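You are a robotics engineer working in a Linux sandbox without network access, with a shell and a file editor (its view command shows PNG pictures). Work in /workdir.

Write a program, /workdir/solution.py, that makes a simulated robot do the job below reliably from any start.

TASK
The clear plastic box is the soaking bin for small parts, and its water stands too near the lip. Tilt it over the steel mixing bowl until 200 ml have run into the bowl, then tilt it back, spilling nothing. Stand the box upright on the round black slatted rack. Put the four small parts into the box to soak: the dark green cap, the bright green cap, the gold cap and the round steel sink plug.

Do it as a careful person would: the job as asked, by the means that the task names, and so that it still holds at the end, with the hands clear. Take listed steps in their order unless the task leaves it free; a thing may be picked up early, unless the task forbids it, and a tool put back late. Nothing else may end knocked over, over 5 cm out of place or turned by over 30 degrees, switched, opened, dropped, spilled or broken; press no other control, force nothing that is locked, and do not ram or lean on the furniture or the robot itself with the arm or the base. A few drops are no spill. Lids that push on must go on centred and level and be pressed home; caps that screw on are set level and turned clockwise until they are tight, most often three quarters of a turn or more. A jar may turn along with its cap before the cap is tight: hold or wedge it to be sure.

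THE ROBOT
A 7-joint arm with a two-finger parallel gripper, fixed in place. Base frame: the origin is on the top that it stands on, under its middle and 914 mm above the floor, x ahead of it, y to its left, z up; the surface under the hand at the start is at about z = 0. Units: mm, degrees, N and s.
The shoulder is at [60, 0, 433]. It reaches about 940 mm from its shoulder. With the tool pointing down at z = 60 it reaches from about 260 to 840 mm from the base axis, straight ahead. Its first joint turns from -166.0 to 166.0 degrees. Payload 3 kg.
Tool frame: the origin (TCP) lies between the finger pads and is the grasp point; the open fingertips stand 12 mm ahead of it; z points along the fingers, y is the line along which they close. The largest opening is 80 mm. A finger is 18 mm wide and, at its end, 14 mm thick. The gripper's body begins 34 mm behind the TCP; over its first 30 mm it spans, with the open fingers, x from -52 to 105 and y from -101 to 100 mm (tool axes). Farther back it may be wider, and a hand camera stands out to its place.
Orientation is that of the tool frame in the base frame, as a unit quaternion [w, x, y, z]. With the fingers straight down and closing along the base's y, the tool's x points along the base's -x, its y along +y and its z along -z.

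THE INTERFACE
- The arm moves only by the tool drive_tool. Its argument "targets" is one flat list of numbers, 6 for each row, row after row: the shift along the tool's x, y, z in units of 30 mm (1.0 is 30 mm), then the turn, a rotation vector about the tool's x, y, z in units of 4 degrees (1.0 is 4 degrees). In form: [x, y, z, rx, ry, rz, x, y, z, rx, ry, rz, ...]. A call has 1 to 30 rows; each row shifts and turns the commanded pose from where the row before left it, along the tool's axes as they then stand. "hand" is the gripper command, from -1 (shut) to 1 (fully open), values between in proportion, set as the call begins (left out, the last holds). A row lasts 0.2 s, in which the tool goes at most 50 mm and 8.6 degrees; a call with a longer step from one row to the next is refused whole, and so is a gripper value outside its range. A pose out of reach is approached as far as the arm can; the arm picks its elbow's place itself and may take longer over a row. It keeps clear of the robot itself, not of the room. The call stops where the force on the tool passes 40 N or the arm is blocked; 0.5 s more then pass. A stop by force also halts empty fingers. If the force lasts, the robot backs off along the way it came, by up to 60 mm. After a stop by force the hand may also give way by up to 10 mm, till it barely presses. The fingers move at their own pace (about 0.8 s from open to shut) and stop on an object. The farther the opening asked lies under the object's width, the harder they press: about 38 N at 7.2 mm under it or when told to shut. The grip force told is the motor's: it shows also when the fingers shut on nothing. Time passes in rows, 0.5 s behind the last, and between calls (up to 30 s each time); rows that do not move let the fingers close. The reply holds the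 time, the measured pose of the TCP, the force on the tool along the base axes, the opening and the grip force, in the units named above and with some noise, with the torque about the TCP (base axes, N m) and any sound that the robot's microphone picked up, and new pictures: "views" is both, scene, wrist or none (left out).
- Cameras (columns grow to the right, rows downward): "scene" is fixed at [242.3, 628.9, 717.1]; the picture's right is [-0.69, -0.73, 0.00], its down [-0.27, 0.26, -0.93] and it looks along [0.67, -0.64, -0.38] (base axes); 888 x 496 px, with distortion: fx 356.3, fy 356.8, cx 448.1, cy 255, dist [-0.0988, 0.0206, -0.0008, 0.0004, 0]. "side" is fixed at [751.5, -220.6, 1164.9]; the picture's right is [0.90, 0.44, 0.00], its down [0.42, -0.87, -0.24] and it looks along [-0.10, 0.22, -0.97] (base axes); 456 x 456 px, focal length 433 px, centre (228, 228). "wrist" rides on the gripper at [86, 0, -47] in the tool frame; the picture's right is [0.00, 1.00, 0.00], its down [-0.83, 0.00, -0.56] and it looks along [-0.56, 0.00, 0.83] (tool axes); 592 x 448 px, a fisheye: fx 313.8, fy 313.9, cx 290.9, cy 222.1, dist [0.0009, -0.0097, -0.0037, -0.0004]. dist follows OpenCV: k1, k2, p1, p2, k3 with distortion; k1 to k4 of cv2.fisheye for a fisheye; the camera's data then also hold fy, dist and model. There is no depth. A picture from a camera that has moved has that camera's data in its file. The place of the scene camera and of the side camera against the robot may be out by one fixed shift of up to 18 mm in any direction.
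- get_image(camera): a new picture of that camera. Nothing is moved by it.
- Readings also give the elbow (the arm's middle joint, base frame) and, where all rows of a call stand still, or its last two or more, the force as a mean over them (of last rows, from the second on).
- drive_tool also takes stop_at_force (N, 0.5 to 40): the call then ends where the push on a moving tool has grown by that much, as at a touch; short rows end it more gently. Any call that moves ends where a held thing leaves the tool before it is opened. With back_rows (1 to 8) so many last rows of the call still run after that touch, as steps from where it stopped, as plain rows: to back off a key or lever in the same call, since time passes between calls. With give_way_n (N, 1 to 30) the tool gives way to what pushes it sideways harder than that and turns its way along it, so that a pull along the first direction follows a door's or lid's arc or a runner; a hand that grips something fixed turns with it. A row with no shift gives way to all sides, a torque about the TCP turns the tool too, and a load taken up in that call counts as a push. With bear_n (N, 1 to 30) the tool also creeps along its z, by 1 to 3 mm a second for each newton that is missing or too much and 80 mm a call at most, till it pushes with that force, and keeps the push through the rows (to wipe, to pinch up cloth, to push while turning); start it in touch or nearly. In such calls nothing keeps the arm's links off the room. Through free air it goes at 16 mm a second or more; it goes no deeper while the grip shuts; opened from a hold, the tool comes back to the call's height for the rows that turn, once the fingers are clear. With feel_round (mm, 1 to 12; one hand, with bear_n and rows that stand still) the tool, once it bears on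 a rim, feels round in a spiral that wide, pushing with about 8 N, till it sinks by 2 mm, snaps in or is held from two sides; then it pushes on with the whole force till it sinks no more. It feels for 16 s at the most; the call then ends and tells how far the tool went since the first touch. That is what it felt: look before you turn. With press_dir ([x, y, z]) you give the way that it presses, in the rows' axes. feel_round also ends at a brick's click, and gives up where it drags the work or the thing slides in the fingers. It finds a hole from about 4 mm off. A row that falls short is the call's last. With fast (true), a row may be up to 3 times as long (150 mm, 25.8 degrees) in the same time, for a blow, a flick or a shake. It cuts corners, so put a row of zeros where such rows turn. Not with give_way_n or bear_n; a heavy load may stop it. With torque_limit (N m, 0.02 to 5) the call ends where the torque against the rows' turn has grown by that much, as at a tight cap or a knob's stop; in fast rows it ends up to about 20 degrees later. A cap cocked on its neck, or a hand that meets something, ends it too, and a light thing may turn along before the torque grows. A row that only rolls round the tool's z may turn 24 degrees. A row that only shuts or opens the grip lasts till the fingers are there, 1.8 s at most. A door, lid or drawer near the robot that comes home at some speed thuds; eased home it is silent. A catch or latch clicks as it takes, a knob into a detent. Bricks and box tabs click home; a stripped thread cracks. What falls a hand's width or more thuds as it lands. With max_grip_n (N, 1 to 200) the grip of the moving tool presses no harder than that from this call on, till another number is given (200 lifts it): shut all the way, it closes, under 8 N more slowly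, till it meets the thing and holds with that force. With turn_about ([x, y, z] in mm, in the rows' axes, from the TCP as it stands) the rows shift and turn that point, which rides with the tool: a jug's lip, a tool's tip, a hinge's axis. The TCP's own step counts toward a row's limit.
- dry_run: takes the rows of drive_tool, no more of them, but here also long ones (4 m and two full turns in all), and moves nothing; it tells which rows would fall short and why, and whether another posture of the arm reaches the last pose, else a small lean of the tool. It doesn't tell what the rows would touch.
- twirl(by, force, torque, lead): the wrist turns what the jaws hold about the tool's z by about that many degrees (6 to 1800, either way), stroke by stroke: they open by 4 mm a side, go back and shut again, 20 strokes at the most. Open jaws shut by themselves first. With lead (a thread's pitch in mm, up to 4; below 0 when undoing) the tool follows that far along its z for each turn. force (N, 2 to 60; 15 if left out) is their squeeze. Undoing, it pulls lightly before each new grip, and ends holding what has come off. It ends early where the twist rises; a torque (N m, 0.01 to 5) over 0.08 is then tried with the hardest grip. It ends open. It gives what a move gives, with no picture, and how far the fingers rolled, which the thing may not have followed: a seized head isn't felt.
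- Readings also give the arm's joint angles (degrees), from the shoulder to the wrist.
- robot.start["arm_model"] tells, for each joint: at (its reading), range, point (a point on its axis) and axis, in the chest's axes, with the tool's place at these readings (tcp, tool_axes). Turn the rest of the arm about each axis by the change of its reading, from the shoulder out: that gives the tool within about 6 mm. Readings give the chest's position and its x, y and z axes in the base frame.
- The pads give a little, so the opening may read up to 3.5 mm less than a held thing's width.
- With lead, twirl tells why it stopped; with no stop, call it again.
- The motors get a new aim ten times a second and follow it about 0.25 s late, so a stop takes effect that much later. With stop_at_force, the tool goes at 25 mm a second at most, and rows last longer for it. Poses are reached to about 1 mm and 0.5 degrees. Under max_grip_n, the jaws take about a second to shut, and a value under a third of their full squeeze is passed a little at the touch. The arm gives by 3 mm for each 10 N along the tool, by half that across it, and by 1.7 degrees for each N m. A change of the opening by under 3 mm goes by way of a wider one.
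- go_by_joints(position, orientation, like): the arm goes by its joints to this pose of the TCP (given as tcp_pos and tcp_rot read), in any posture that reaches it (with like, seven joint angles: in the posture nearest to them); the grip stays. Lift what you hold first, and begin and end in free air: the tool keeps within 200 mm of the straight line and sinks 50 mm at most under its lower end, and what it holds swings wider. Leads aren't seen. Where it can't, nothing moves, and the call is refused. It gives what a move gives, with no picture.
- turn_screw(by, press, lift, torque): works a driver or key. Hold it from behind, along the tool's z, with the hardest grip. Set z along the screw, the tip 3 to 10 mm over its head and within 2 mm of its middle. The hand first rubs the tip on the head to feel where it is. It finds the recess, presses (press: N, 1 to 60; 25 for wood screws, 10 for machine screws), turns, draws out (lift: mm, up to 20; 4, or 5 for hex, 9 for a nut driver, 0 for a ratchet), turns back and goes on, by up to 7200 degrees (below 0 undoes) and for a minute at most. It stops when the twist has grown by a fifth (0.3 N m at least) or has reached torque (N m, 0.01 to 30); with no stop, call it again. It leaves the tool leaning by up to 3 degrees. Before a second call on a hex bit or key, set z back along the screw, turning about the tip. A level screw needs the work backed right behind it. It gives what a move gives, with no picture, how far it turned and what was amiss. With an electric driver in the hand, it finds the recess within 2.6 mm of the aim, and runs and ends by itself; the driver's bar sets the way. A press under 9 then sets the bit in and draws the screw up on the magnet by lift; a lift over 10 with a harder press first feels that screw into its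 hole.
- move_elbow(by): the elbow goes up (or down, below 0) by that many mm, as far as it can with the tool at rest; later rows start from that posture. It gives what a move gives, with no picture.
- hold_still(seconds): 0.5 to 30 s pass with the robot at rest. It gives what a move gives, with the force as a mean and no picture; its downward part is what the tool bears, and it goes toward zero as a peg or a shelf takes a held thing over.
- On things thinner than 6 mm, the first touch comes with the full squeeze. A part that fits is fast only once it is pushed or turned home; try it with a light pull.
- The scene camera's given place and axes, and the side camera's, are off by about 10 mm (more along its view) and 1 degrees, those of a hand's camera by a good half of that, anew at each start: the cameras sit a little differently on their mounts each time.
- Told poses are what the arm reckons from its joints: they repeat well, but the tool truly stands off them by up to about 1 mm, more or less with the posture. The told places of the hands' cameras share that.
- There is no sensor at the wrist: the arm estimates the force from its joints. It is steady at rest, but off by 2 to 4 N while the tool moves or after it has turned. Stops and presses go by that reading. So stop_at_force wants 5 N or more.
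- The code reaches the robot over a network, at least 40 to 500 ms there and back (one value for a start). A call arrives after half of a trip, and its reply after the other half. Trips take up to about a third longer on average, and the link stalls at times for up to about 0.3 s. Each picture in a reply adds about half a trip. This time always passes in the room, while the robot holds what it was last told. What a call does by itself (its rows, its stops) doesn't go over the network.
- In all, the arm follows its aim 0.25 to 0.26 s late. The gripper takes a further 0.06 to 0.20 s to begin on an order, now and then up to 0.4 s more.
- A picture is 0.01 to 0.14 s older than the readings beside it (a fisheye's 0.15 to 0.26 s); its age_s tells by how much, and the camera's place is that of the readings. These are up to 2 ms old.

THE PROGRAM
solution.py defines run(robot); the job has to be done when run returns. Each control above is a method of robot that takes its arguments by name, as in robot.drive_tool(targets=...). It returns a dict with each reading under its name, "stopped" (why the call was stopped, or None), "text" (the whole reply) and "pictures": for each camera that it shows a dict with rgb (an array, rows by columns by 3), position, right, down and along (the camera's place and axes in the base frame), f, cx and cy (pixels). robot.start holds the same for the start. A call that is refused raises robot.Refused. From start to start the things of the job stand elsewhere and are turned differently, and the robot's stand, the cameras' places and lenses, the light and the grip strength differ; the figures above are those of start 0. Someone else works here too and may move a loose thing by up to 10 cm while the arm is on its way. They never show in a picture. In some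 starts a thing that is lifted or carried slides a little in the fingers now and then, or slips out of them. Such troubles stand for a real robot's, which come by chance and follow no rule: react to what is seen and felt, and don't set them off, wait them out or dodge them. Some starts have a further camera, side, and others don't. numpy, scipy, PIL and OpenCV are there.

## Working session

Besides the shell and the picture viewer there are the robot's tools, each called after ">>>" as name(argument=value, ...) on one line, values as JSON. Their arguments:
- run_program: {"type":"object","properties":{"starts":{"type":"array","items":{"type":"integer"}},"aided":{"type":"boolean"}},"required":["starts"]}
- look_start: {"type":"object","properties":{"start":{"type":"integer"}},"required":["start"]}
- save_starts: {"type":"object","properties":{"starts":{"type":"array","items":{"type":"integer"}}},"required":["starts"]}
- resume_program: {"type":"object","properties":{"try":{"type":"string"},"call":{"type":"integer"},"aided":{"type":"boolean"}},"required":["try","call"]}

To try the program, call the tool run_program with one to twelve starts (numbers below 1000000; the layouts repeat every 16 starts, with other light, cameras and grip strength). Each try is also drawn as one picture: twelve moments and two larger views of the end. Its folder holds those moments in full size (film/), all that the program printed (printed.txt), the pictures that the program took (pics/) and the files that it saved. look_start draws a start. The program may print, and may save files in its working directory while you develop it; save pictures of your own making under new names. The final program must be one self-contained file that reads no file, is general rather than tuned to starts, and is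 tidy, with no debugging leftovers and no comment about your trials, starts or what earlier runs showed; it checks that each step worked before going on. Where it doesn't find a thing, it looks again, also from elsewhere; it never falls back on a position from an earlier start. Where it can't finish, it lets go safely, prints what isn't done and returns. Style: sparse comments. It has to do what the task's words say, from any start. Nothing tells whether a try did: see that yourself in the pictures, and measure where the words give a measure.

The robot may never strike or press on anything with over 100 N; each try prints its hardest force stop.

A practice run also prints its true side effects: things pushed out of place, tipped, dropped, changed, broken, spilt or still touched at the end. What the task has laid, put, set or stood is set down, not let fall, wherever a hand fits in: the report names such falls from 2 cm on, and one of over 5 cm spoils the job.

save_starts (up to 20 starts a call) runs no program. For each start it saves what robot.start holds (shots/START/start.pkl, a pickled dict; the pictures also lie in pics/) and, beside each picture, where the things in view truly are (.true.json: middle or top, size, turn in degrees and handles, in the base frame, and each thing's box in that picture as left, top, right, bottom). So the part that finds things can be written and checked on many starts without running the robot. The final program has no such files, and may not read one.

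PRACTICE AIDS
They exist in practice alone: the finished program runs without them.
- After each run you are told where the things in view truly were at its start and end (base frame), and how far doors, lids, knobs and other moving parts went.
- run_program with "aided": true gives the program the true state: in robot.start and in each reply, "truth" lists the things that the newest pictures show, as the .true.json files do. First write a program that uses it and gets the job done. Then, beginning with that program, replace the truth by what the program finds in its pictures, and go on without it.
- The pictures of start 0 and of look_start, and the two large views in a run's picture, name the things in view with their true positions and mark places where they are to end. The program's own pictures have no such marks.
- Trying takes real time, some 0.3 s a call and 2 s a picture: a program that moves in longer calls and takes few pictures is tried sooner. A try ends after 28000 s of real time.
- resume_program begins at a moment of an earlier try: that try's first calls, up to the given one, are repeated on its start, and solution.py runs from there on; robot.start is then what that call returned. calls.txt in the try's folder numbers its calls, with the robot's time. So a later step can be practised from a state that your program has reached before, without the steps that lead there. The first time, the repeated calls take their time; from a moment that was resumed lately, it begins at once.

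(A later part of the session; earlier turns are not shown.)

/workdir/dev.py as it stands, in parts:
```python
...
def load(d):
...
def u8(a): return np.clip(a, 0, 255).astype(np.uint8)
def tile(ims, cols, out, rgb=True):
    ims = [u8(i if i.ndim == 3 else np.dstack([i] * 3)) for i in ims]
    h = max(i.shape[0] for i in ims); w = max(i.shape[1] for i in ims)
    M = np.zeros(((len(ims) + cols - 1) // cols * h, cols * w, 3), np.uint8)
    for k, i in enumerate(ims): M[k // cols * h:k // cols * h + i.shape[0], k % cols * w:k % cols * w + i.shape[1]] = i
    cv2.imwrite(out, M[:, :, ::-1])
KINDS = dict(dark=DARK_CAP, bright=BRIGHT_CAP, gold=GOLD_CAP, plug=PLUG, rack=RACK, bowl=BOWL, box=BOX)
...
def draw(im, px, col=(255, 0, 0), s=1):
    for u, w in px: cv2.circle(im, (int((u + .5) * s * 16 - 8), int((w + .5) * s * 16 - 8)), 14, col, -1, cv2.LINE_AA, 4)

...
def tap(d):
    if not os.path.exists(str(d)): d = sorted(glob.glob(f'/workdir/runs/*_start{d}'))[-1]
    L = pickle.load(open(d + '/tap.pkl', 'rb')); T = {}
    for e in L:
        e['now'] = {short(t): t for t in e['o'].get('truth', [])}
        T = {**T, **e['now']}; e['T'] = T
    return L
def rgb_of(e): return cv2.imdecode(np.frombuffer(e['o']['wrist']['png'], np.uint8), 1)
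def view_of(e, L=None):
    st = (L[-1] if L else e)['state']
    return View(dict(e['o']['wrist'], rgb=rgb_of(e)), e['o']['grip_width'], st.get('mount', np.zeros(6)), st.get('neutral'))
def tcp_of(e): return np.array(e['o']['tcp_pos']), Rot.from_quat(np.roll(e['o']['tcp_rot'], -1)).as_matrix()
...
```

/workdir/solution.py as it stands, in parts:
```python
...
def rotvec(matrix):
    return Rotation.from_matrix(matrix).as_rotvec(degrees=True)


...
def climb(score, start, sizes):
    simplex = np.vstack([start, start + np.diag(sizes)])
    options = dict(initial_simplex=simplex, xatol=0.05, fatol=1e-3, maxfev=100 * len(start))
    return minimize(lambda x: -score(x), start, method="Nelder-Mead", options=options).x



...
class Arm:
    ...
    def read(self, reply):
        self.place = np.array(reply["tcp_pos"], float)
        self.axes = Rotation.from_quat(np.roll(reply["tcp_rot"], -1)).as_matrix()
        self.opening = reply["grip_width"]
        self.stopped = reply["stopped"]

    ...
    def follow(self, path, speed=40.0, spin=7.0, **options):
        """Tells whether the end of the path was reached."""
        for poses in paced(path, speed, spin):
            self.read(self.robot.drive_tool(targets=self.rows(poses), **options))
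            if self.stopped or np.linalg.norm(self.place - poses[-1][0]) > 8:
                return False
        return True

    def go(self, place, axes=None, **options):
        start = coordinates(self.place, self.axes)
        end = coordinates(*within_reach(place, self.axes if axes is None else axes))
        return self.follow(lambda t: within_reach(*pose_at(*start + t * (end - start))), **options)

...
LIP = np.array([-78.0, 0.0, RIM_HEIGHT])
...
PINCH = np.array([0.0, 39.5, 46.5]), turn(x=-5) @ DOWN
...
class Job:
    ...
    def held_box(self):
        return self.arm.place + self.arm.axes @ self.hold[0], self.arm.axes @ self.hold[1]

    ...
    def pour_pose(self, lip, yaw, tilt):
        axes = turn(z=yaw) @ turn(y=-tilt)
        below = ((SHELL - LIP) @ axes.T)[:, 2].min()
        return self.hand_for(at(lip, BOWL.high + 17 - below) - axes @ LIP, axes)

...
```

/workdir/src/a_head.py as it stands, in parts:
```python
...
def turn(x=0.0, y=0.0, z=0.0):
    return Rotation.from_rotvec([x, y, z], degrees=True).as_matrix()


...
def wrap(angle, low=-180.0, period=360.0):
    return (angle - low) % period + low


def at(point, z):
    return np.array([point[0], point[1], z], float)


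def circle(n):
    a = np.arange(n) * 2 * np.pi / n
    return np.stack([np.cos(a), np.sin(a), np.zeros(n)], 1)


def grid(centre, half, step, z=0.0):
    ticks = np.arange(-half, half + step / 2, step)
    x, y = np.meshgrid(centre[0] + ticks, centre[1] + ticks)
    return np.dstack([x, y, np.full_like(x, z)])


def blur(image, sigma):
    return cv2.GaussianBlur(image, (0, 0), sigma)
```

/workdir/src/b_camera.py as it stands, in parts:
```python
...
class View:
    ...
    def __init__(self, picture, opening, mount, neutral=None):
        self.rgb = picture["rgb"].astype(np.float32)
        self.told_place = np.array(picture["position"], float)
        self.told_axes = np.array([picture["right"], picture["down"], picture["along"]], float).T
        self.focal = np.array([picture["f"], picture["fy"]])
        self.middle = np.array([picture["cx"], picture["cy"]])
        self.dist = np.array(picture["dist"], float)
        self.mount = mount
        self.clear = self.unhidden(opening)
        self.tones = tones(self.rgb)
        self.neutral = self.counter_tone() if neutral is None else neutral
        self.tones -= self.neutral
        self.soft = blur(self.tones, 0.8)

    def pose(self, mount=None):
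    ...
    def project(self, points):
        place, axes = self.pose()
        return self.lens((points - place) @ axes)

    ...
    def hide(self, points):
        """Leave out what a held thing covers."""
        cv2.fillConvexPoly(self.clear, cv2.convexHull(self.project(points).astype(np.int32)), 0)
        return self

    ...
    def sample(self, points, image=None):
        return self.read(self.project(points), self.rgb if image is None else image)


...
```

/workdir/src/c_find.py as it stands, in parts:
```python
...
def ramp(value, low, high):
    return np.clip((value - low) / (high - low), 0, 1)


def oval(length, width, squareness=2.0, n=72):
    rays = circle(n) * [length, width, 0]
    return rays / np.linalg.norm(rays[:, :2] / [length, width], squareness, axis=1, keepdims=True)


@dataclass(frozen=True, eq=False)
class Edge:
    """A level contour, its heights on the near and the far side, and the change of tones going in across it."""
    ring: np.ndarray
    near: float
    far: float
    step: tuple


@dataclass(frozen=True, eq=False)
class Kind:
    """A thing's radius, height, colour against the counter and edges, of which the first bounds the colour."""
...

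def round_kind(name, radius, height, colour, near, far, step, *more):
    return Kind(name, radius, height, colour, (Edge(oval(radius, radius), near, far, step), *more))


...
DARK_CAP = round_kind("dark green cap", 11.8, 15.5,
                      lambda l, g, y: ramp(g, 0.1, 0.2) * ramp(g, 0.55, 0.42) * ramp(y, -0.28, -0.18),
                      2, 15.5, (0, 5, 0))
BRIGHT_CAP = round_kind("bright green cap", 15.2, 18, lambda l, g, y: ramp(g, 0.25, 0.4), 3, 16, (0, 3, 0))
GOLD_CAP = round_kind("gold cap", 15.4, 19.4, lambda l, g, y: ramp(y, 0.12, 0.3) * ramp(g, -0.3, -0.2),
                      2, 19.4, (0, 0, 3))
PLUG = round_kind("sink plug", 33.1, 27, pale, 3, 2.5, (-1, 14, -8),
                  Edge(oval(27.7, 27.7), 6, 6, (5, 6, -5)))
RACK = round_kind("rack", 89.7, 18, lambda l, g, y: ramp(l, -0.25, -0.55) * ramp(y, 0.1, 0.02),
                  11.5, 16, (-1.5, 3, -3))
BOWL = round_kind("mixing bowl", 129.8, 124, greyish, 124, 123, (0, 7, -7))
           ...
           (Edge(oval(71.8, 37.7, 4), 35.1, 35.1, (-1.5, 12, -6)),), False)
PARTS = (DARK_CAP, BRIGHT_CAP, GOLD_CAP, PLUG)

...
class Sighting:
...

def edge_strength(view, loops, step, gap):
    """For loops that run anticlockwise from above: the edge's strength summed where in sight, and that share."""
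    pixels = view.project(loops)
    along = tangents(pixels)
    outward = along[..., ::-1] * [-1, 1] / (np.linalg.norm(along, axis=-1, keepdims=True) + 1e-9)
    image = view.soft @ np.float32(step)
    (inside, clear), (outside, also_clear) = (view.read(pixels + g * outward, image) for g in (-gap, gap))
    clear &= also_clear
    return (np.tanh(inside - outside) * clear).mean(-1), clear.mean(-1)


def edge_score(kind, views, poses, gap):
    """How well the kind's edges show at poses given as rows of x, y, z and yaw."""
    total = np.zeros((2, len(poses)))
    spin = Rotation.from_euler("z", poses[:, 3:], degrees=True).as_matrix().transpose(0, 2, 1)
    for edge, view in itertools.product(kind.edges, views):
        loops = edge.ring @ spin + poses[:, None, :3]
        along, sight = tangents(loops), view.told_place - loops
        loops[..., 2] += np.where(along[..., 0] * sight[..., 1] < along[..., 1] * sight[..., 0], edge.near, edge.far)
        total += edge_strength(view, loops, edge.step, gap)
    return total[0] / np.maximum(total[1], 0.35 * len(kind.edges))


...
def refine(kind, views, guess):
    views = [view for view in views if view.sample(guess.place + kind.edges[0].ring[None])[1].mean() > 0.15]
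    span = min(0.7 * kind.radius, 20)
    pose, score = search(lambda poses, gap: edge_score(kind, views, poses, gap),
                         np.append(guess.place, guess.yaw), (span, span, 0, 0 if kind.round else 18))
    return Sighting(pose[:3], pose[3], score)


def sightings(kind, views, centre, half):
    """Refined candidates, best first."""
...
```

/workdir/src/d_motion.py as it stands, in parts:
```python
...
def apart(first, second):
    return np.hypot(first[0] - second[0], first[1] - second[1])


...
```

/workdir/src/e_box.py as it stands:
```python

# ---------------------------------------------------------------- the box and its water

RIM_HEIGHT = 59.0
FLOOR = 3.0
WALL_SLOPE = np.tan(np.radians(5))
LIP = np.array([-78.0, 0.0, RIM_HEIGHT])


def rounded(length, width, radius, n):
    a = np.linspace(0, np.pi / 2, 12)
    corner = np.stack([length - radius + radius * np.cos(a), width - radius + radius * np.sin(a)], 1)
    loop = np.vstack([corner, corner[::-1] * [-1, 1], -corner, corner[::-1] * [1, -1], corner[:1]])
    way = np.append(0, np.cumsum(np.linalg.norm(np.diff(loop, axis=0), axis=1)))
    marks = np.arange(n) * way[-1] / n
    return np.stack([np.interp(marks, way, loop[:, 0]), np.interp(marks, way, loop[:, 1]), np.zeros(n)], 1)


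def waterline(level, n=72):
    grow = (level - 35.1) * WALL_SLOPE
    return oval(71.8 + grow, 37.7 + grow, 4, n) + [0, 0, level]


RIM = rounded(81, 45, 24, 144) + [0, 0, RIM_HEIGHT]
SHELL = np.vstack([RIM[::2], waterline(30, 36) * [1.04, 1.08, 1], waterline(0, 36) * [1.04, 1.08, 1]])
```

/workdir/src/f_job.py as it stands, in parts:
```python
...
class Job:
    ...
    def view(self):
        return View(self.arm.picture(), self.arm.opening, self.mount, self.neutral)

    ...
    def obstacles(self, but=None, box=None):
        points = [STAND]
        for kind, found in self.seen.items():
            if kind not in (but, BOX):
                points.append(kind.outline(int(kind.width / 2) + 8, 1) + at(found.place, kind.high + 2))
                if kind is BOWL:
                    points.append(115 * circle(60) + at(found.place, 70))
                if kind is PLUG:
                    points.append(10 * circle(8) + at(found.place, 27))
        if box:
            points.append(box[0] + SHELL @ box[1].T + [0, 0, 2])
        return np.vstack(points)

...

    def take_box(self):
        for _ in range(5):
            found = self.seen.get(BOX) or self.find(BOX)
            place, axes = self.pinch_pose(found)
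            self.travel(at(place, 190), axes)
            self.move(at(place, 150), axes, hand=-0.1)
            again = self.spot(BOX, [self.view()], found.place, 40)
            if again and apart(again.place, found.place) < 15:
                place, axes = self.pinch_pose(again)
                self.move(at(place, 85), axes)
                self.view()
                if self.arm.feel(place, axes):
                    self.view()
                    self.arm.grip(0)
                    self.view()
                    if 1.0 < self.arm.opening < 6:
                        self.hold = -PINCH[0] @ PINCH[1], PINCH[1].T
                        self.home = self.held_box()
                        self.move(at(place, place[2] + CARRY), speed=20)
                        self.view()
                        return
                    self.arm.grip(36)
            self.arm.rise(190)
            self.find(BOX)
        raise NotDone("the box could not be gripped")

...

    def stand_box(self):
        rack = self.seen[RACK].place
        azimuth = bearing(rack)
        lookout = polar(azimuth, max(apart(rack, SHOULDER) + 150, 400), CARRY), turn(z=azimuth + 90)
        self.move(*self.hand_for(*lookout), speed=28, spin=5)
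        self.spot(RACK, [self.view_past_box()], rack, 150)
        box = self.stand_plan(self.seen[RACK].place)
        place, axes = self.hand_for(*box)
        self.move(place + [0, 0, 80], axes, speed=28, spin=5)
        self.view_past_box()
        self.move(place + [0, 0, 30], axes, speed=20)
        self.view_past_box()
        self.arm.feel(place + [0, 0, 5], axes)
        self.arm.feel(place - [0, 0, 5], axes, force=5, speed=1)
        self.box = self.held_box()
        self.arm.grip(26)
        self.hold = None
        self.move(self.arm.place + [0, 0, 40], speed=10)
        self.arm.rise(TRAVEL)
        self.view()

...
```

View /workdir/v/m.png

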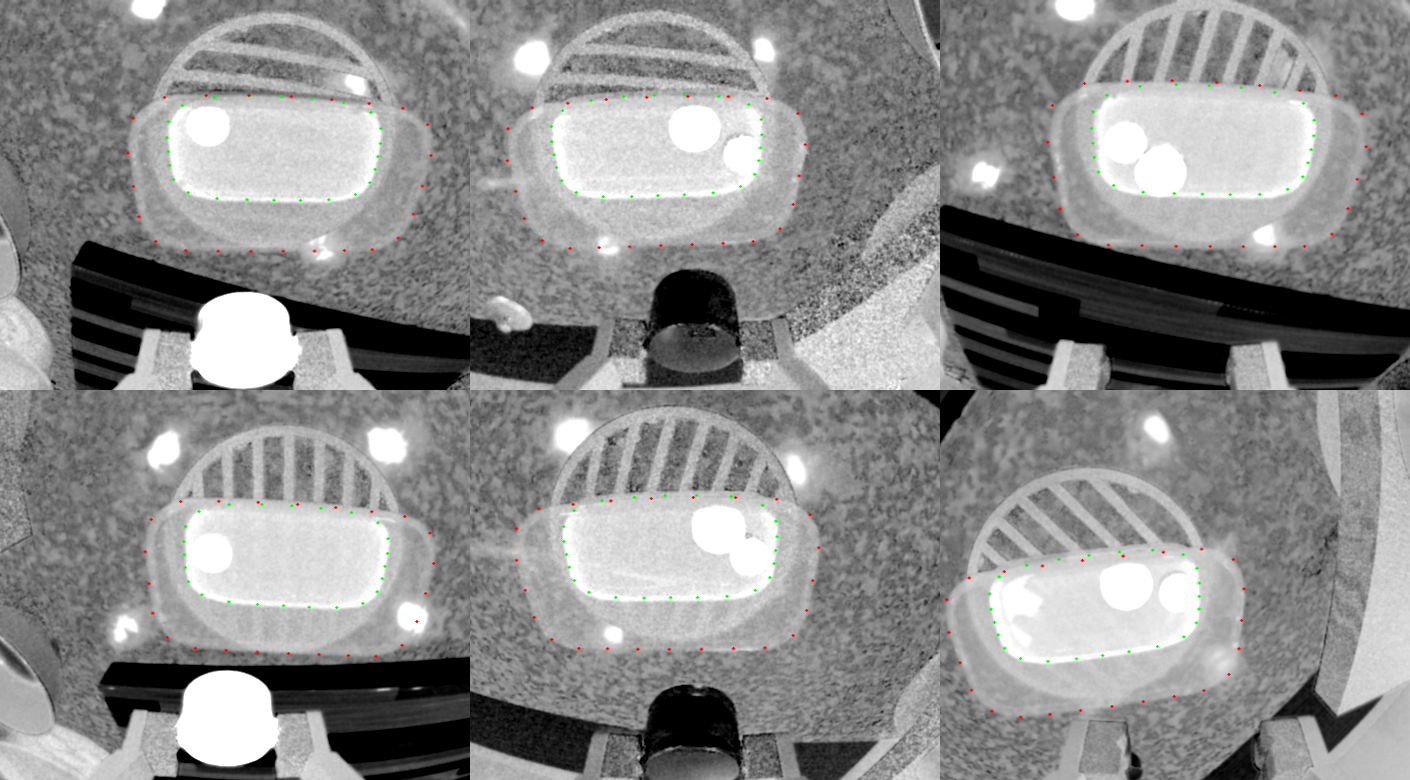

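```bash
cd /workdir && cat > t.py <<'E'
from dev import *
def fit(rows,x0,n=4):
    def sc(x): return -np.mean([(lambda a,b:a/max(b,.3))(*edge_strength(v,(c+(oval(x[1],x[2],n)+[0,0,x[0]])@M.T)[None],(0,12,-6),1.0)) for v,c,M in rows])
    r=minimize(sc,x0,method='Nelder-Mead',options=dict(initial_simplex=np.vstack([x0,x0+np.eye(3)]),xatol=.02,fatol=1e-5)); return r.x,round(-r.fun,3)
for run in ('010','012'):
    A=[];B=[];C=[]
    for d in sorted(glob.glob(f'runs/{run}*')):
        L=tap(d); first=True
        for e in L:
            if 'wrist' in e['o'] and 'box' in e['now']:
                t=e['now']['box']; z=e['o']['tcp_pos'][2]; tag=e['tag']
                tgt=A if (tag in('take_box','get_bearings/look_at') and t['centre'][2]<32 and 80<z) else B if tag=='stand_box' or (tag=='soak' and first) else C if tag in('pour','stand_box/view_past_box') and t['tilt']<2 else None
                if tag=='soak': first=False
                if tgt is not None:
                    v=view_of(e,L); v.rgb=v.tones=None
                    if tgt is C:
                        p,R=tcp_of(e); tgt.append((v,p+R@e['state']['hold'][0],R@e['state']['hold'][1]))
                    else: tgt.append((v,at(t['centre'],0 if tgt is A else 18),turn(z=t['yaw'])))
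    print(run,len(A),len(B),len(C),'start',fit(A,np.array([35,71.8,37.7])),'rack',fit(B,np.array([15.,70,36])),'hand',fit(C,np.array([15.,70,36])))
def volume(normal,point,floor=3):
    x,y,z=np.meshgrid(np.arange(-75,75,.5)+.25,np.arange(-41,41,.5)+.25,np.arange(floor,60,.5)+.25,indexing='ij',sparse=True); g=(z-35.1)*WALL_SLOPE
    ins=(np.abs(x/(71.8+g))**4+np.abs(y/(37.7+g))**4<1)&((x-point[0])*normal[0]+(z-point[2])*normal[2]<0); return ins.sum()/8000
for fl,lip in ((3,59),(4,59),(3,61),(4,61)):
    V0=volume([0,0,1],[0,0,35.1],fl); print(fl,lip,round(V0),[round(V0-volume([np.sin(np.radians(a)),0,np.cos(np.radians(a))],[-74,0,lip],fl)) for a in (20,30,38,40,42,44,46)],[round(V0-volume([0,0,1],[0,0,l],fl)) for l in (13,14,15,16)])
E
python3 t.py
```

```text
010 32 16 30 start (array([34.5 , 72.01, 37.85]), np.float64(0.6)) rack (array([15.37, 68.54, 35.75]), np.float64(0.527)) hand (array([12.8 , 71.47, 36.63]), np.float64(0.335))
012 49 24 45 start (array([35.65, 71.62, 37.55]), np.float64(0.641)) rack (array([16.15, 68.57, 36.03]), np.float64(0.533)) hand (array([14.  , 68.84, 36.76]), np.float64(0.389))
3 59 303 [23, 135, 185, 195, 204, 213, 220] [212, 203, 194, 184]
4 59 294 [23, 132, 181, 190, 199, 207, 214] [212, 203, 194, 184]
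3 61 303 [3, 121, 175, 186, 196, 205, 213] [212, 203, 194, 184]
4 61 294 [3, 118, 171, 181, 190, 199, 207] [212, 203, 194, 184]
```

```bash
cd /workdir && cat > probe.py <<'E'

def run(robot):
    job = Job(robot); arm = job.arm
    job.hold = -PINCH[0] @ PINCH[1], PINCH[1].T
    place, axes = job.held_box(); yaw = rotvec(axes)[2]; lip = place + axes @ LIP
    def weigh():
        out = []
        p, R = job.pour_pose(lip, yaw, 0)
        for dz in (30, -30, 30, -30):
            arm.go(p + [0, 0, 30 + dz], R, speed=15); arm.go(p + [0, 0, 30], R, speed=8)
            o = robot.hold_still(seconds=4); arm.read(o)
            out.append((o['mean force'][2] if 'mean force' in o else o['wrist_force'][2], o['ft_torque']))
        print(out)
        arm.go(p, R, speed=15)
    weigh()
    tilts = (0, 15, 32, 42, 0)
    for a, b in zip(tilts, tilts[1:]):
        arm.follow(lambda t: job.pour_pose(lip, yaw, a + t * (b - a)), spin=0.6 if 15 <= a < b else 2)
        if b == 42: arm.read(robot.hold_still(seconds=6))
    weigh()
E
cat src/*.py probe.py > solution.py
```

```text
(no output)
```

>>> resume_program(try="runs/012_start149", call=27, aided=true)

```text
start 149: the program crashed; ended at 72 s after 0 calls; force stops 0; side effects: food box is still touched; picture: runs/016_start149/film.png
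truly, at the start (base frame, mm): food box middle [731.0, -173.0, 30.0], turned 92.0 degrees; steel mixing bowl middle [972.0, -28.0, 63.0], turned -30.0 degrees; trivet middle [413.0, -112.0, 9.0], turned 180.0 degrees; green bottle cap middle [770.0, 0.0, 8.0], turned 180.0 degrees; plug middle [514.0, 95.0, 14.0], turned -33.0 degrees; lid middle [550.0, 10.0, 10.0], turned 180.0 degrees; lid middle [450.0, 20.0, 9.0], turned 180.0 degrees
truly, at the end (base frame, mm): food box middle [729.0, -174.0, 179.0], turned 92.0 degrees; steel mixing bowl middle [972.0, -28.0, 63.0], turned -30.0 degrees; trivet middle [413.0, -112.0, 9.0], turned 180.0 degrees; green bottle cap middle [770.0, 0.0, 8.0], turned 180.0 degrees; plug middle [514.0, 95.0, 14.0], turned -33.0 degrees; lid middle [550.0, 10.0, 10.0], turned 180.0 degrees; lid middle [450.0, 20.0, 9.0], turned 180.0 degrees; butcher block board middle [590.0, -515.0, 19.0], turned 180.0 degrees; kataifi pastry strip middle [616.0, -593.0, 128.0]; kataifi pastry strip middle [659.0, -602.0, 114.0]; kataifi pastry strip middle [660.0, -603.0, 126.0]; kataifi pastry strip middle [612.0, -601.0, 117.0]; kataifi pastry strip middle [571.0, -589.0, 114.0]; kataifi pastry strip middle [570.0, -592.0, 126.0]; clear plastic bag middle [613.0, -599.0, 88.0]; kataifi pastry bundle middle [615.0, -595.0, 74.0]
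Traceback (most recent call last):
  File "solution.py", line 864, in run
    weigh()
    ~~~~~^^
  File "solution.py", line 857, in weigh
    p, R = job.pour_pose(lip, yaw, 0)
           ~~~~~~~~~~~~~^^^^^^^^^^^^^
  File "solution.py", line 697, in pour_pose
    return self.hand_for(at(lip, BOWL.high + 17 - below) - axes @ LIP, axes)
                                 ^^^^^^^^^
AttributeError: 'Kind' object has no attribute 'high'. Did you mean: 'height'?
```

```bash
cd /workdir && sed -i 's/BOWL.high/BOWL.height/; s/kind.high/kind.height/g' src/f_job.py && cat src/*.py probe.py > solution.py
```

```text
(no output)
```

>>> resume_program(try="runs/012_start149", call=27, aided=true)

```text
start 149: the program ran to its end; ended at 170 s after 32 calls; force stops 0; side effects: spilled 190 ml or g; food box is still touched; something was spilt; picture: runs/017_start149/film.png
truly, at the start (base frame, mm): food box middle [731.0, -173.0, 30.0], turned 92.0 degrees; steel mixing bowl middle [972.0, -28.0, 63.0], turned -30.0 degrees; trivet middle [413.0, -112.0, 9.0], turned 180.0 degrees; green bottle cap middle [770.0, 0.0, 8.0], turned 180.0 degrees; plug middle [514.0, 95.0, 14.0], turned -33.0 degrees; lid middle [550.0, 10.0, 10.0], turned 180.0 degrees; lid middle [450.0, 20.0, 9.0], turned 180.0 degrees
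truly, at the end (base frame, mm): food box middle [730.0, -174.0, 171.0], turned 92.0 degrees; steel mixing bowl middle [972.0, -28.0, 63.0], turned -30.0 degrees; trivet middle [413.0, -112.0, 9.0], turned 180.0 degrees; green bottle cap middle [770.0, 0.0, 8.0], turned 180.0 degrees; plug middle [514.0, 95.0, 14.0], turned -33.0 degrees; lid middle [550.0, 10.0, 10.0], turned 180.0 degrees; lid middle [450.0, 20.0, 9.0], turned 180.0 degrees; butcher block board middle [590.0, -515.0, 19.0], turned 180.0 degrees; kataifi pastry strip middle [616.0, -593.0, 128.0]; kataifi pastry strip middle [659.0, -602.0, 114.0]; kataifi pastry strip middle [660.0, -603.0, 126.0]; kataifi pastry strip middle [612.0, -601.0, 117.0]; kataifi pastry strip middle [571.0, -589.0, 114.0]; kataifi pastry strip middle [570.0, -592.0, 126.0]; clear plastic bag middle [613.0, -599.0, 88.0]; kataifi pastry bundle middle [615.0, -595.0, 74.0]
[(-2.15, [0.01, 0.15, 0.01]), (-3.65, [0.17, 0.03, 0.12]), (-2.35, [0.02, 0.28, -0.08]), (-4.57, [-0.07, 0.06, -0.04])]
[(-0.85, [0.11, 0.11, 0.02]), (-2.47, [0.0, 0.17, -0.06]), (-0.53, [0.08, 0.2, -0.04]), (-3.13, [-0.05, 0.1, -0.11])]
```

```bash
cd /workdir && sed -i 's/42/44.3/g; s/^    weigh()$/    arm.go(*job.pour_pose(lip, yaw, 0))/' probe.py && cat src/*.py probe.py > solution.py; cat > t.py <<'E'
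from dev import *
def lev(rows,levels,shape):
    S=[np.mean([(lambda a,b:a/max(b,.3))(*edge_strength(v,(c+shape(l)@M.T)[None],(0,12,-6),1.0)) for v,c,M in rows]) for l in levels]; return round(levels[int(np.argmax(S))],1)
for d in sorted(glob.glob('runs/01[02]*')):
    L=tap(d); A=[];B=[];first=True
    for e in L:
        if 'wrist' in e['o'] and 'box' in e['now']:
            t=e['now']['box']; z=e['o']['tcp_pos'][2]; tag=e['tag']
            tgt=A if (tag in('take_box','get_bearings/look_at') and t['centre'][2]<32 and 80<z) else B if tag=='stand_box' or (tag=='soak' and first) else None
            if tag=='soak': first=False
            if tgt is not None: tgt.append((view_of(e,L),at(t['centre'],0 if tgt is A else 18),turn(z=t['yaw'])))
    print(d[-3:],lev(A,np.arange(30,40,.1),waterline),lev(B,np.arange(11,20,.1),lambda l:oval(68.55,35.9,4)+[0,0,l]),end=' | ')
E
python3 t.py
```

```text
128 35.4 16.2 | 129 35.1 16.0 | 131 34.3 14.6 | 133 34.6 15.7 | 135 34.7 14.8 | 137 35.3 15.9 | 142 34.3 14.5 | 143 34.4 14.8 | 144 35.2 15.5 | 145 35.4 16.0 | 146 34.9 15.7 | 147 34.8 16.1 | 148 36.5 17.8 | 149 35.9 17.9 | 150 35.3 15.7 | 151 35.2 15.7 | 152 35.8 16.2 | 153 35.0 16.0 | 154 35.5 16.4 | 155 35.3 15.4 | 
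```

>>> resume_program(try="runs/012_start155", call=27, aided=true)

```text
start 155: the program ran to its end; ended at 101 s after 8 calls; force stops 0; side effects: spilled 203 ml or g; food box is still touched; something was spilt; picture: runs/018_start155/film.png
truly, at the start (base frame, mm): food box middle [609.0, 374.0, 30.0], turned -36.0 degrees; steel mixing bowl middle [702.0, 626.0, 63.0], turned -125.0 degrees; trivet middle [409.0, 193.0, 9.0], turned -29.0 degrees; green bottle cap middle [509.0, 509.0, 8.0], turned -135.0 degrees; plug middle [377.0, 458.0, 14.0], turned -111.0 degrees; lid middle [346.0, 361.0, 10.0], turned -135.0 degrees; lid middle [269.0, 297.0, 9.0], turned -135.0 degrees
truly, at the end (base frame, mm): food box middle [607.0, 373.0, 173.0], turned -36.0 degrees; steel mixing bowl middle [702.0, 626.0, 63.0], turned -125.0 degrees; trivet middle [409.0, 193.0, 9.0], turned -29.0 degrees; green bottle cap middle [509.0, 509.0, 8.0], turned -135.0 degrees; plug middle [377.0, 458.0, 14.0], turned -111.0 degrees; lid middle [346.0, 361.0, 10.0], turned -135.0 degrees; lid middle [269.0, 297.0, 9.0], turned -135.0 degrees; butcher block board middle [746.0, 18.0, 19.0], turned -135.0 degrees; kataifi pastry strip middle [856.0, 6.0, 114.0]; kataifi pastry strip middle [857.0, 6.0, 126.0]; kataifi pastry strip middle [819.0, -18.0, 128.0]; kataifi pastry strip middle [823.0, -27.0, 117.0]; clear plastic bag middle [822.0, -25.0, 88.0]; kataifi pastry strip middle [785.0, -48.0, 114.0]; kataifi pastry strip middle [787.0, -51.0, 126.0]; kataifi pastry bundle middle [820.0, -21.0, 74.0]
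```

```bash
cd /workdir && python3 - <<'E'
p='src/c_find.py'; s=open(p).read()
s=s.replace('''    far: float
    step: tuple
''','''    far: float
    step: tuple
    sharp: bool = False
''')
s=s.replace('''round_kind("sink plug", 33.1, 27, pale, 3, 2.5, (-1, 14, -8),
                  Edge(oval(27.7, 27.7), 6, 6, (5, 6, -5)))''','''Kind("sink plug", 33.1, 27, pale, (Edge(oval(33.1, 33.1), 3, 2.5, (-1, 14, -8), sharp=True),
                                          Edge(oval(27.7, 27.7), 6, 6, (5, 6, -5), sharp=True)))''')
s=s.replace('''far, step, *more):
    return Kind(name, radius, height, colour, (Edge(oval(radius, radius), near, far, step), *more))''','''far, step):
    return Kind(name, radius, height, colour, (Edge(oval(radius, radius), near, far, step),))''')
s=s.replace('def edge_strength(view, loops, step, gap):','def edge_strength(view, loops, step, gap, sharp=False):')
s=s.replace('image = view.soft @ np.float32(step)','image = (view.crisp if sharp else view.soft) @ np.float32(step)')
s=s.replace('edge_strength(view, loops, edge.step, gap)','edge_strength(view, loops, edge.step, gap, edge.sharp)')
s=s.replace('''PARTS = (''','''SOAKER = Kind("box", 81, 61, pale, (Edge(oval(68.6, 36, 4), 16, 16, (0, 12, -6)),
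                                    Edge(rounded(81, 45, 24, 72), 59, 59, (1.5, 10, -6))), False)
PARTS = (''')
e=open('src/e_box.py').read(); a=e.index('def rounded'); b=e.index('def waterline')
s=s.replace('@dataclass(frozen=True, eq=False)\nclass Edge',e[a:b]+'@dataclass(frozen=True, eq=False)\nclass Edge')
open('src/e_box.py','w').write(e[:a]+e[b:])
open(p,'w').write(s)
p='src/b_camera.py'; s=open(p).read()
s=s.replace('self.soft = blur(self.tones, 0.8)','self.soft = blur(self.tones, 0.8)\n        self.crisp = self.soft - blur(self.tones, 8.0)')
open(p,'w').write(s)
E
cat > t.py <<'E'
from dev import *
from collections import defaultdict
R=defaultdict(list); rng=np.random.default_rng(0)
def both(name,kind,v,c,yaw=0,half=130):
    f=refine(kind,[v],Sighting(c+[*rng.uniform(-4,4,2),0],yaw+(0 if kind.round else 3)))
    a=rng.uniform(0,7); g=refine(kind,[v],Sighting(c+rng.uniform(35,100)*np.array([np.cos(a),np.sin(a),0]),yaw))
    s=sightings(kind,[v],c,half)[:1] if half else []
    R[name].append((apart(f.place,c),abs(wrap(f.yaw-yaw,-90,180)),f.score,g.score,apart(s[0].place,c) if s else 99,s[0].score if s else 0))
for d in sorted(glob.glob('runs/012*'))[int(sys.argv[1])::2]:
    L=tap(d); k=0; done=[]
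    for i,e in enumerate(L):
        if 'wrist' not in e['o']: continue
        T=e['T']; tag=e['tag']; p,M=tcp_of(e)
        if 'past_box' in tag:
            v=view_of(e,L); h=e['state']['hold']; v.hide(p+M@h[0]+SHELL@(M@h[1]).T)
            if 'pour' in tag: both('bowl',BOWL,v,at(T['bowl']['centre'],0))
            else: both('rack%d'%k,RACK,v,at(T['rack']['centre'],0)); k+=1
        if tag in('stand_box','soak') and p[2]>150:
            v=view_of(e,L); both('box '+('held' if e['o']['gripper_force']>10 else 'free'),SOAKER,v,at(T['box']['centre'],18),T['box']['yaw'],100)
            if tag=='soak' and e['o']['gripper_force']<10:
                key=('dark','bright','gold','plug')[len(done)]; done.append(key); both('in '+key,KINDS[key],v,at(T[key]['centre'],22),0,70)
pickle.dump(dict(R),open('/tmp/r%s.pkl'%sys.argv[1],'wb'))
E
(python3 t.py 0 & python3 t.py 1; wait); python3 - <<'E'
import pickle,numpy as np
np.set_printoptions(precision=2,suppress=True)
a,b=(pickle.load(open('/tmp/r%d.pkl'%i,'rb')) for i in (0,1))
for k in a:
    R=np.array(a[k]+b[k]); P=np.percentile
    print(k,len(R),'err',P(R[:,0],[50,90,100]),'yaw %.1f'%R[:,1].max(),'edge',P(R[:,2],[0,10,50]),'off',P(R[:,3],[50,90,100]),'| search err',P(R[:,4],[50,90,100]),'score',P(R[:,5],[0,10,50]))
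E
```

```text
bowl 12 err [ 1.58  3.64 41.48] yaw 0.0 edge [0.   0.17 0.27] off [0.08 0.16 0.17] | search err [ 99.   101.21 102.58] score [0.   0.   0.01]
rack0 12 err [0.73 1.47 2.22] yaw 0.0 edge [0.68 0.7  0.74] off [0.11 0.13 0.17] | search err [0.8  1.37 2.28] score [0.48 0.49 0.56]
rack1 12 err [ 0.76  1.8  37.8 ] yaw 0.0 edge [0.   0.63 0.71] off [0.13 0.17 0.2 ] | search err [17.77 84.71 99.  ] score [0.   0.04 0.06]
rack2 12 err [0.86 1.15 1.91] yaw 0.0 edge [0.43 0.66 0.73] off [0.11 0.15 0.16] | search err [53.86 75.11 99.  ] score [0.   0.03 0.04]
box free 58 err [0.7  1.62 4.94] yaw 4.3 edge [0.31 0.45 0.66] off [0.19 0.27 0.44] | search err [41.18 64.36 82.38] score [0.1  0.11 0.14]
box held 46 err [0.63 1.26 1.64] yaw 0.9 edge [0.43 0.52 0.66] off [0.2  0.32 0.39] | search err [32.28 59.08 89.07] score [0.09 0.11 0.16]
in dark 12 err [2.17 2.94 4.43] yaw 0.0 edge [0.09 0.11 0.23] off [0.06 0.08 0.08] | search err [2.2  2.84 4.42] score [0.06 0.07 0.16]
in bright 12 err [0.5  1.7  4.37] yaw 0.0 edge [0.33 0.35 0.48] off [0.04 0.06 0.13] | search err [0.58 1.79 4.39] score [0.21 0.21 0.41]
in gold 12 err [1.74 2.62 3.09] yaw 0.0 edge [0.48 0.54 0.77] off [0.05 0.16 0.18] | search err [1.68 2.61 2.84] score [0.34 0.37 0.71]
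in plug 10 err [ 3.9  17.84 21.49] yaw 0.0 edge [0.13 0.16 0.22] off [0.16 0.21 0.21] | search err [13.46 83.07 86.43] score [0.07 0.07 0.09]
```

```bash
cd /workdir && cat > t.py <<'E'
from dev import *
ims=[]
for s in (144,147,148):
    L=tap(s); e=[e for e in L if 'past_box' in e['tag'] and 'wrist' in e['o']][0]; v=view_of(e,L); im=rgb_of(e); p,M=tcp_of(e); h=e['state']['hold']; v.hide(p+M@h[0]+SHELL@(M@h[1]).T)
    im=u8(im*(0.6+0.4*v.clear[...,None])); draw(im,v.project(at(e['T']['bowl']['centre'],124)+circle(48)*129.8)); ims.append(cv2.resize(im,None,fx=.72,fy=.72))
row=[]
for s in (144,147,148,149,151,153):
    L=tap(s); e=[e for e in L if e['tag']=='soak' and 'wrist' in e['o']][-1]; v=view_of(e,L); T=e['T']['box']
    pts=grid((0,0),90,.85)[53:-53]@turn(z=T['yaw']).T+at(T['centre'],35); a=v.sample(pts)[0]; g=v.sample(pts,v.soft)[0]
    row.append(np.vstack([u8(a),np.dstack([u8(128+700*g[...,1])]*3),np.dstack([u8(128+700*g[...,2])]*3)]))
ims+=[np.hstack(row[i:i+2]) for i in (0,2,4)]
tile(ims,3,'v/m.png')
E
python3 t.py
```

```text
Traceback (most recent call last):
  File "/workdir/t.py", line 4, in <module>
    L=tap(s); e=[e for e in L if 'past_box' in e['tag'] and 'wrist' in e['o']][0]; v=view_of(e,L); im=rgb_of(e); p,M=tcp_of(e); h=e['state']['hold']; v.hide(p+M@h[0]+SHELL@(M@h[1]).T)
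  File "/workdir/dev.py", line 46, in tap
    L = pickle.load(open(d + '/tap.pkl', 'rb')); T = {}
                    ~~~~^^^^^^^^^^^^^^^^^^^^^^
FileNotFoundError: [Errno 2] No such file or directory: '/workdir/runs/015_start148/tap.pkl'
```

View /workdir/v/m.png

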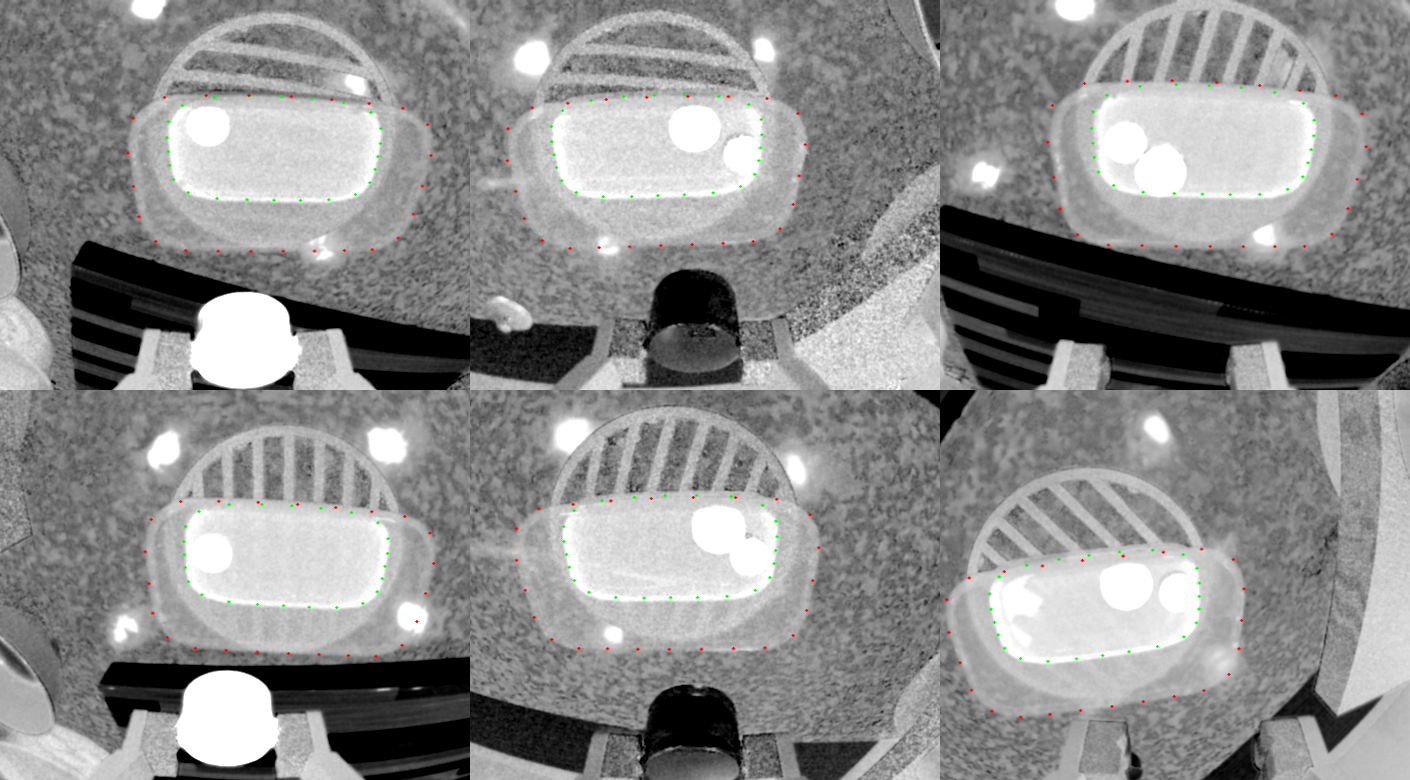

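```bash
cd /workdir && sed -i "s#sorted(glob.glob(f'/workdir/runs/\*_start{d}'))\[-1\]#sorted(glob.glob(f'/workdir/runs/*_start{d}/tap.pkl'))[-1][:-8]#" dev.py && python3 t.py && echo ok
```

```text
ok
```

View /workdir/v/m.png

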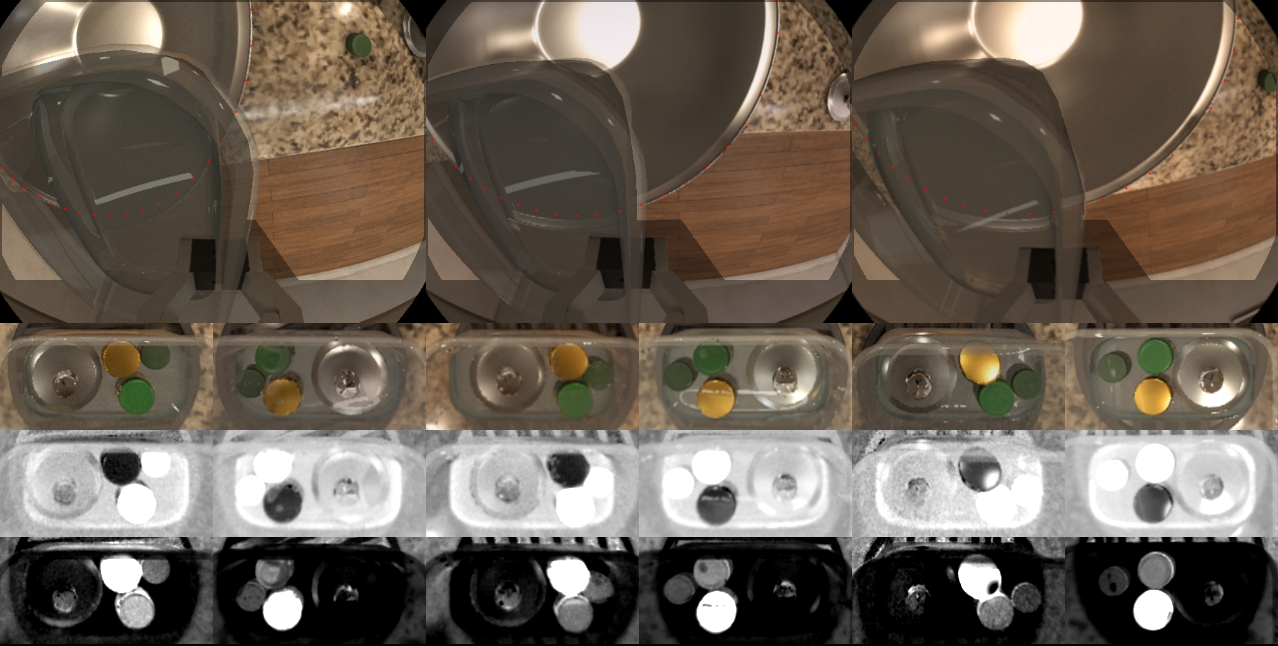

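```bash
cd /workdir && python3 - <<'E'
p='src/c_find.py'; s=open(p).read()
s=s.replace('''SOAKER = Kind("box", 81, 61, pale, (Edge(oval(68.6, 36, 4), 16, 16, (0, 12, -6)),
                                    Edge(rounded(81, 45, 24, 72), 59, 59, (1.5, 10, -6))), False)
PARTS = (DARK_CAP, BRIGHT_CAP, GOLD_CAP, PLUG)
''','''SOAKER = Kind("box", 81, 61, lambda l, g, y: ramp(g, 0.085, 0.125) * ramp(l, 0.5, 0.25),
              (Edge(oval(68.6, 36, 4), 16, 16, (0, 12, -6)), Edge(rounded(81, 45, 24, 72), 59, 59, (1.5, 10, -6))), False)
PARTS = (DARK_CAP, BRIGHT_CAP, GOLD_CAP, PLUG)

# how the parts show against the water; of the plug only its knob stands out
WET = {DARK_CAP: round_kind("wet dark cap", 11.8, 15.5, lambda l, g, y: ramp(g, 0.14, 0.2) * ramp(g, 0.5, 0.4),
                            12, 15.5, (0, 10, 5)),
       BRIGHT_CAP: BRIGHT_CAP, GOLD_CAP: GOLD_CAP,
       PLUG: round_kind("knob", 10, 27, lambda l, g, y: ramp(g, 0.125, 0.075) * ramp(y, 0.12, 0.02),
                        18, 25, (-1, -15, 10))}
''')
s=s.replace("return total[0] / np.maximum(total[1], 0.35 * len(kind.edges))","return total[0] / np.maximum(total[1], len(kind.edges) * min(0.35, 13 / kind.radius + 0.2 * (kind is not BOWL)))")
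s=s.replace(".mean() > 0.15]",".mean() > 0.05]")
open(p,'w').write(s)
E
cat > t.py <<'E'
from dev import *
from collections import defaultdict
R=defaultdict(list); rng=np.random.default_rng(0)
def both(name,kind,v,c,yaw=0,half=130):
    f=refine(kind,[v],Sighting(c+[*rng.uniform(-4,4,2),0],yaw+(0 if kind.round else 3)))
    a=rng.uniform(0,7); g=refine(kind,[v],Sighting(c+rng.uniform(45,100)*np.array([np.cos(a),np.sin(a),0]),yaw))
    s=sightings(kind,[v],c,half)[:1] if half else []
    R[name].append((apart(f.place,c),abs(wrap(f.yaw-yaw,-90,180)),f.score,g.score,apart(s[0].place,c) if s else 99,s[0].score if s else 0))
for d in sorted(glob.glob('runs/012*'))[int(sys.argv[1])::2]:
    L=tap(d); k=0; done=[]
    for i,e in enumerate(L):
        if 'wrist' not in e['o']: continue
        T=e['T']; tag=e['tag']; p,M=tcp_of(e)
        if 'past_box' in tag and 'pour' in tag:
            v=view_of(e,L); h=e['state']['hold']; v.hide(p+M@h[0]+SHELL@(M@h[1]).T)
            for _ in range(4): both('bowl',BOWL,v,at(T['bowl']['centre'],0),0,0)
        if tag in('stand_box','soak') and p[2]>150:
            v=view_of(e,L); c=at(T['box']['centre'],18); both('box '+('held' if e['o']['gripper_force']>10 else 'free'),SOAKER,v,c,T['box']['yaw'],100)
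            if tag=='soak' and e['o']['gripper_force']<10: done.append(1)
            for j,kind in enumerate(PARTS):
                if j<=len(done):
                    S=[x for x in sightings(WET[kind],[v],c+[0,0,4],70) if (np.abs((x.place-c)@turn(z=T['box']['yaw']))[:2]<[75-kind.radius,41-kind.radius]).all()]
                    R[kind.name+(' in' if j<len(done) else ' out')].append((0,0,0,0,0,S[0].score if S else 0))
pickle.dump(dict(R),open('/tmp/r%s.pkl'%sys.argv[1],'wb'))
E
(python3 t.py 0 & python3 t.py 1; wait); python3 - <<'E'
import pickle,numpy as np
np.set_printoptions(precision=2,suppress=True)
a,b=(pickle.load(open('/tmp/r%d.pkl'%i,'rb')) for i in (0,1))
for k in a:
    R=np.array(a[k]+b[k]); P=np.percentile
    if k.endswith((' in',' out')): print(k,len(R),P(R[:,5],[0,5,25,50,95,100])); continue
    print(k,len(R),'err',P(R[:,0],[50,90,100]),'yaw %.1f'%R[:,1].max(),'edge',P(R[:,2],[0,10,50]),'off',P(R[:,3],[50,90,100]),'| search err',P(R[:,4],[50,90,100]),'score',P(R[:,5],[0,10,50]))
E
```

```text
bowl 48 err [ 1.76  3.57 14.38] yaw 0.0 edge [0.28 0.61 0.72] off [0.25 0.3  0.35] | search err [99. 99. 99.] score [0. 0. 0.]
box free 58 err [0.71 1.59 5.05] yaw 4.2 edge [0.31 0.45 0.66] off [0.19 0.27 0.32] | search err [0.85 1.62 5.71] score [0.17 0.23 0.5 ]
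dark green cap out 24 [0.   0.   0.01 0.02 0.15 0.19]
box held 46 err [0.64 1.26 1.69] yaw 1.0 edge [0.43 0.52 0.66] off [0.2  0.3  0.35] | search err [0.64 1.2  1.71] score [0.3  0.36 0.48]
dark green cap in 80 [0.25 0.31 0.58 0.66 0.74 0.77]
bright green cap out 24 [0.   0.   0.   0.01 0.06 0.06]
bright green cap in 56 [0.19 0.21 0.32 0.41 0.61 0.62]
gold cap out 24 [0. 0. 0. 0. 0. 0.]
gold cap in 32 [0.09 0.34 0.45 0.58 0.74 0.75]
sink plug out 22 [0.   0.   0.   0.   0.   0.21]
sink plug in 10 [0.   0.   0.27 0.34 0.4  0.4 ]
```

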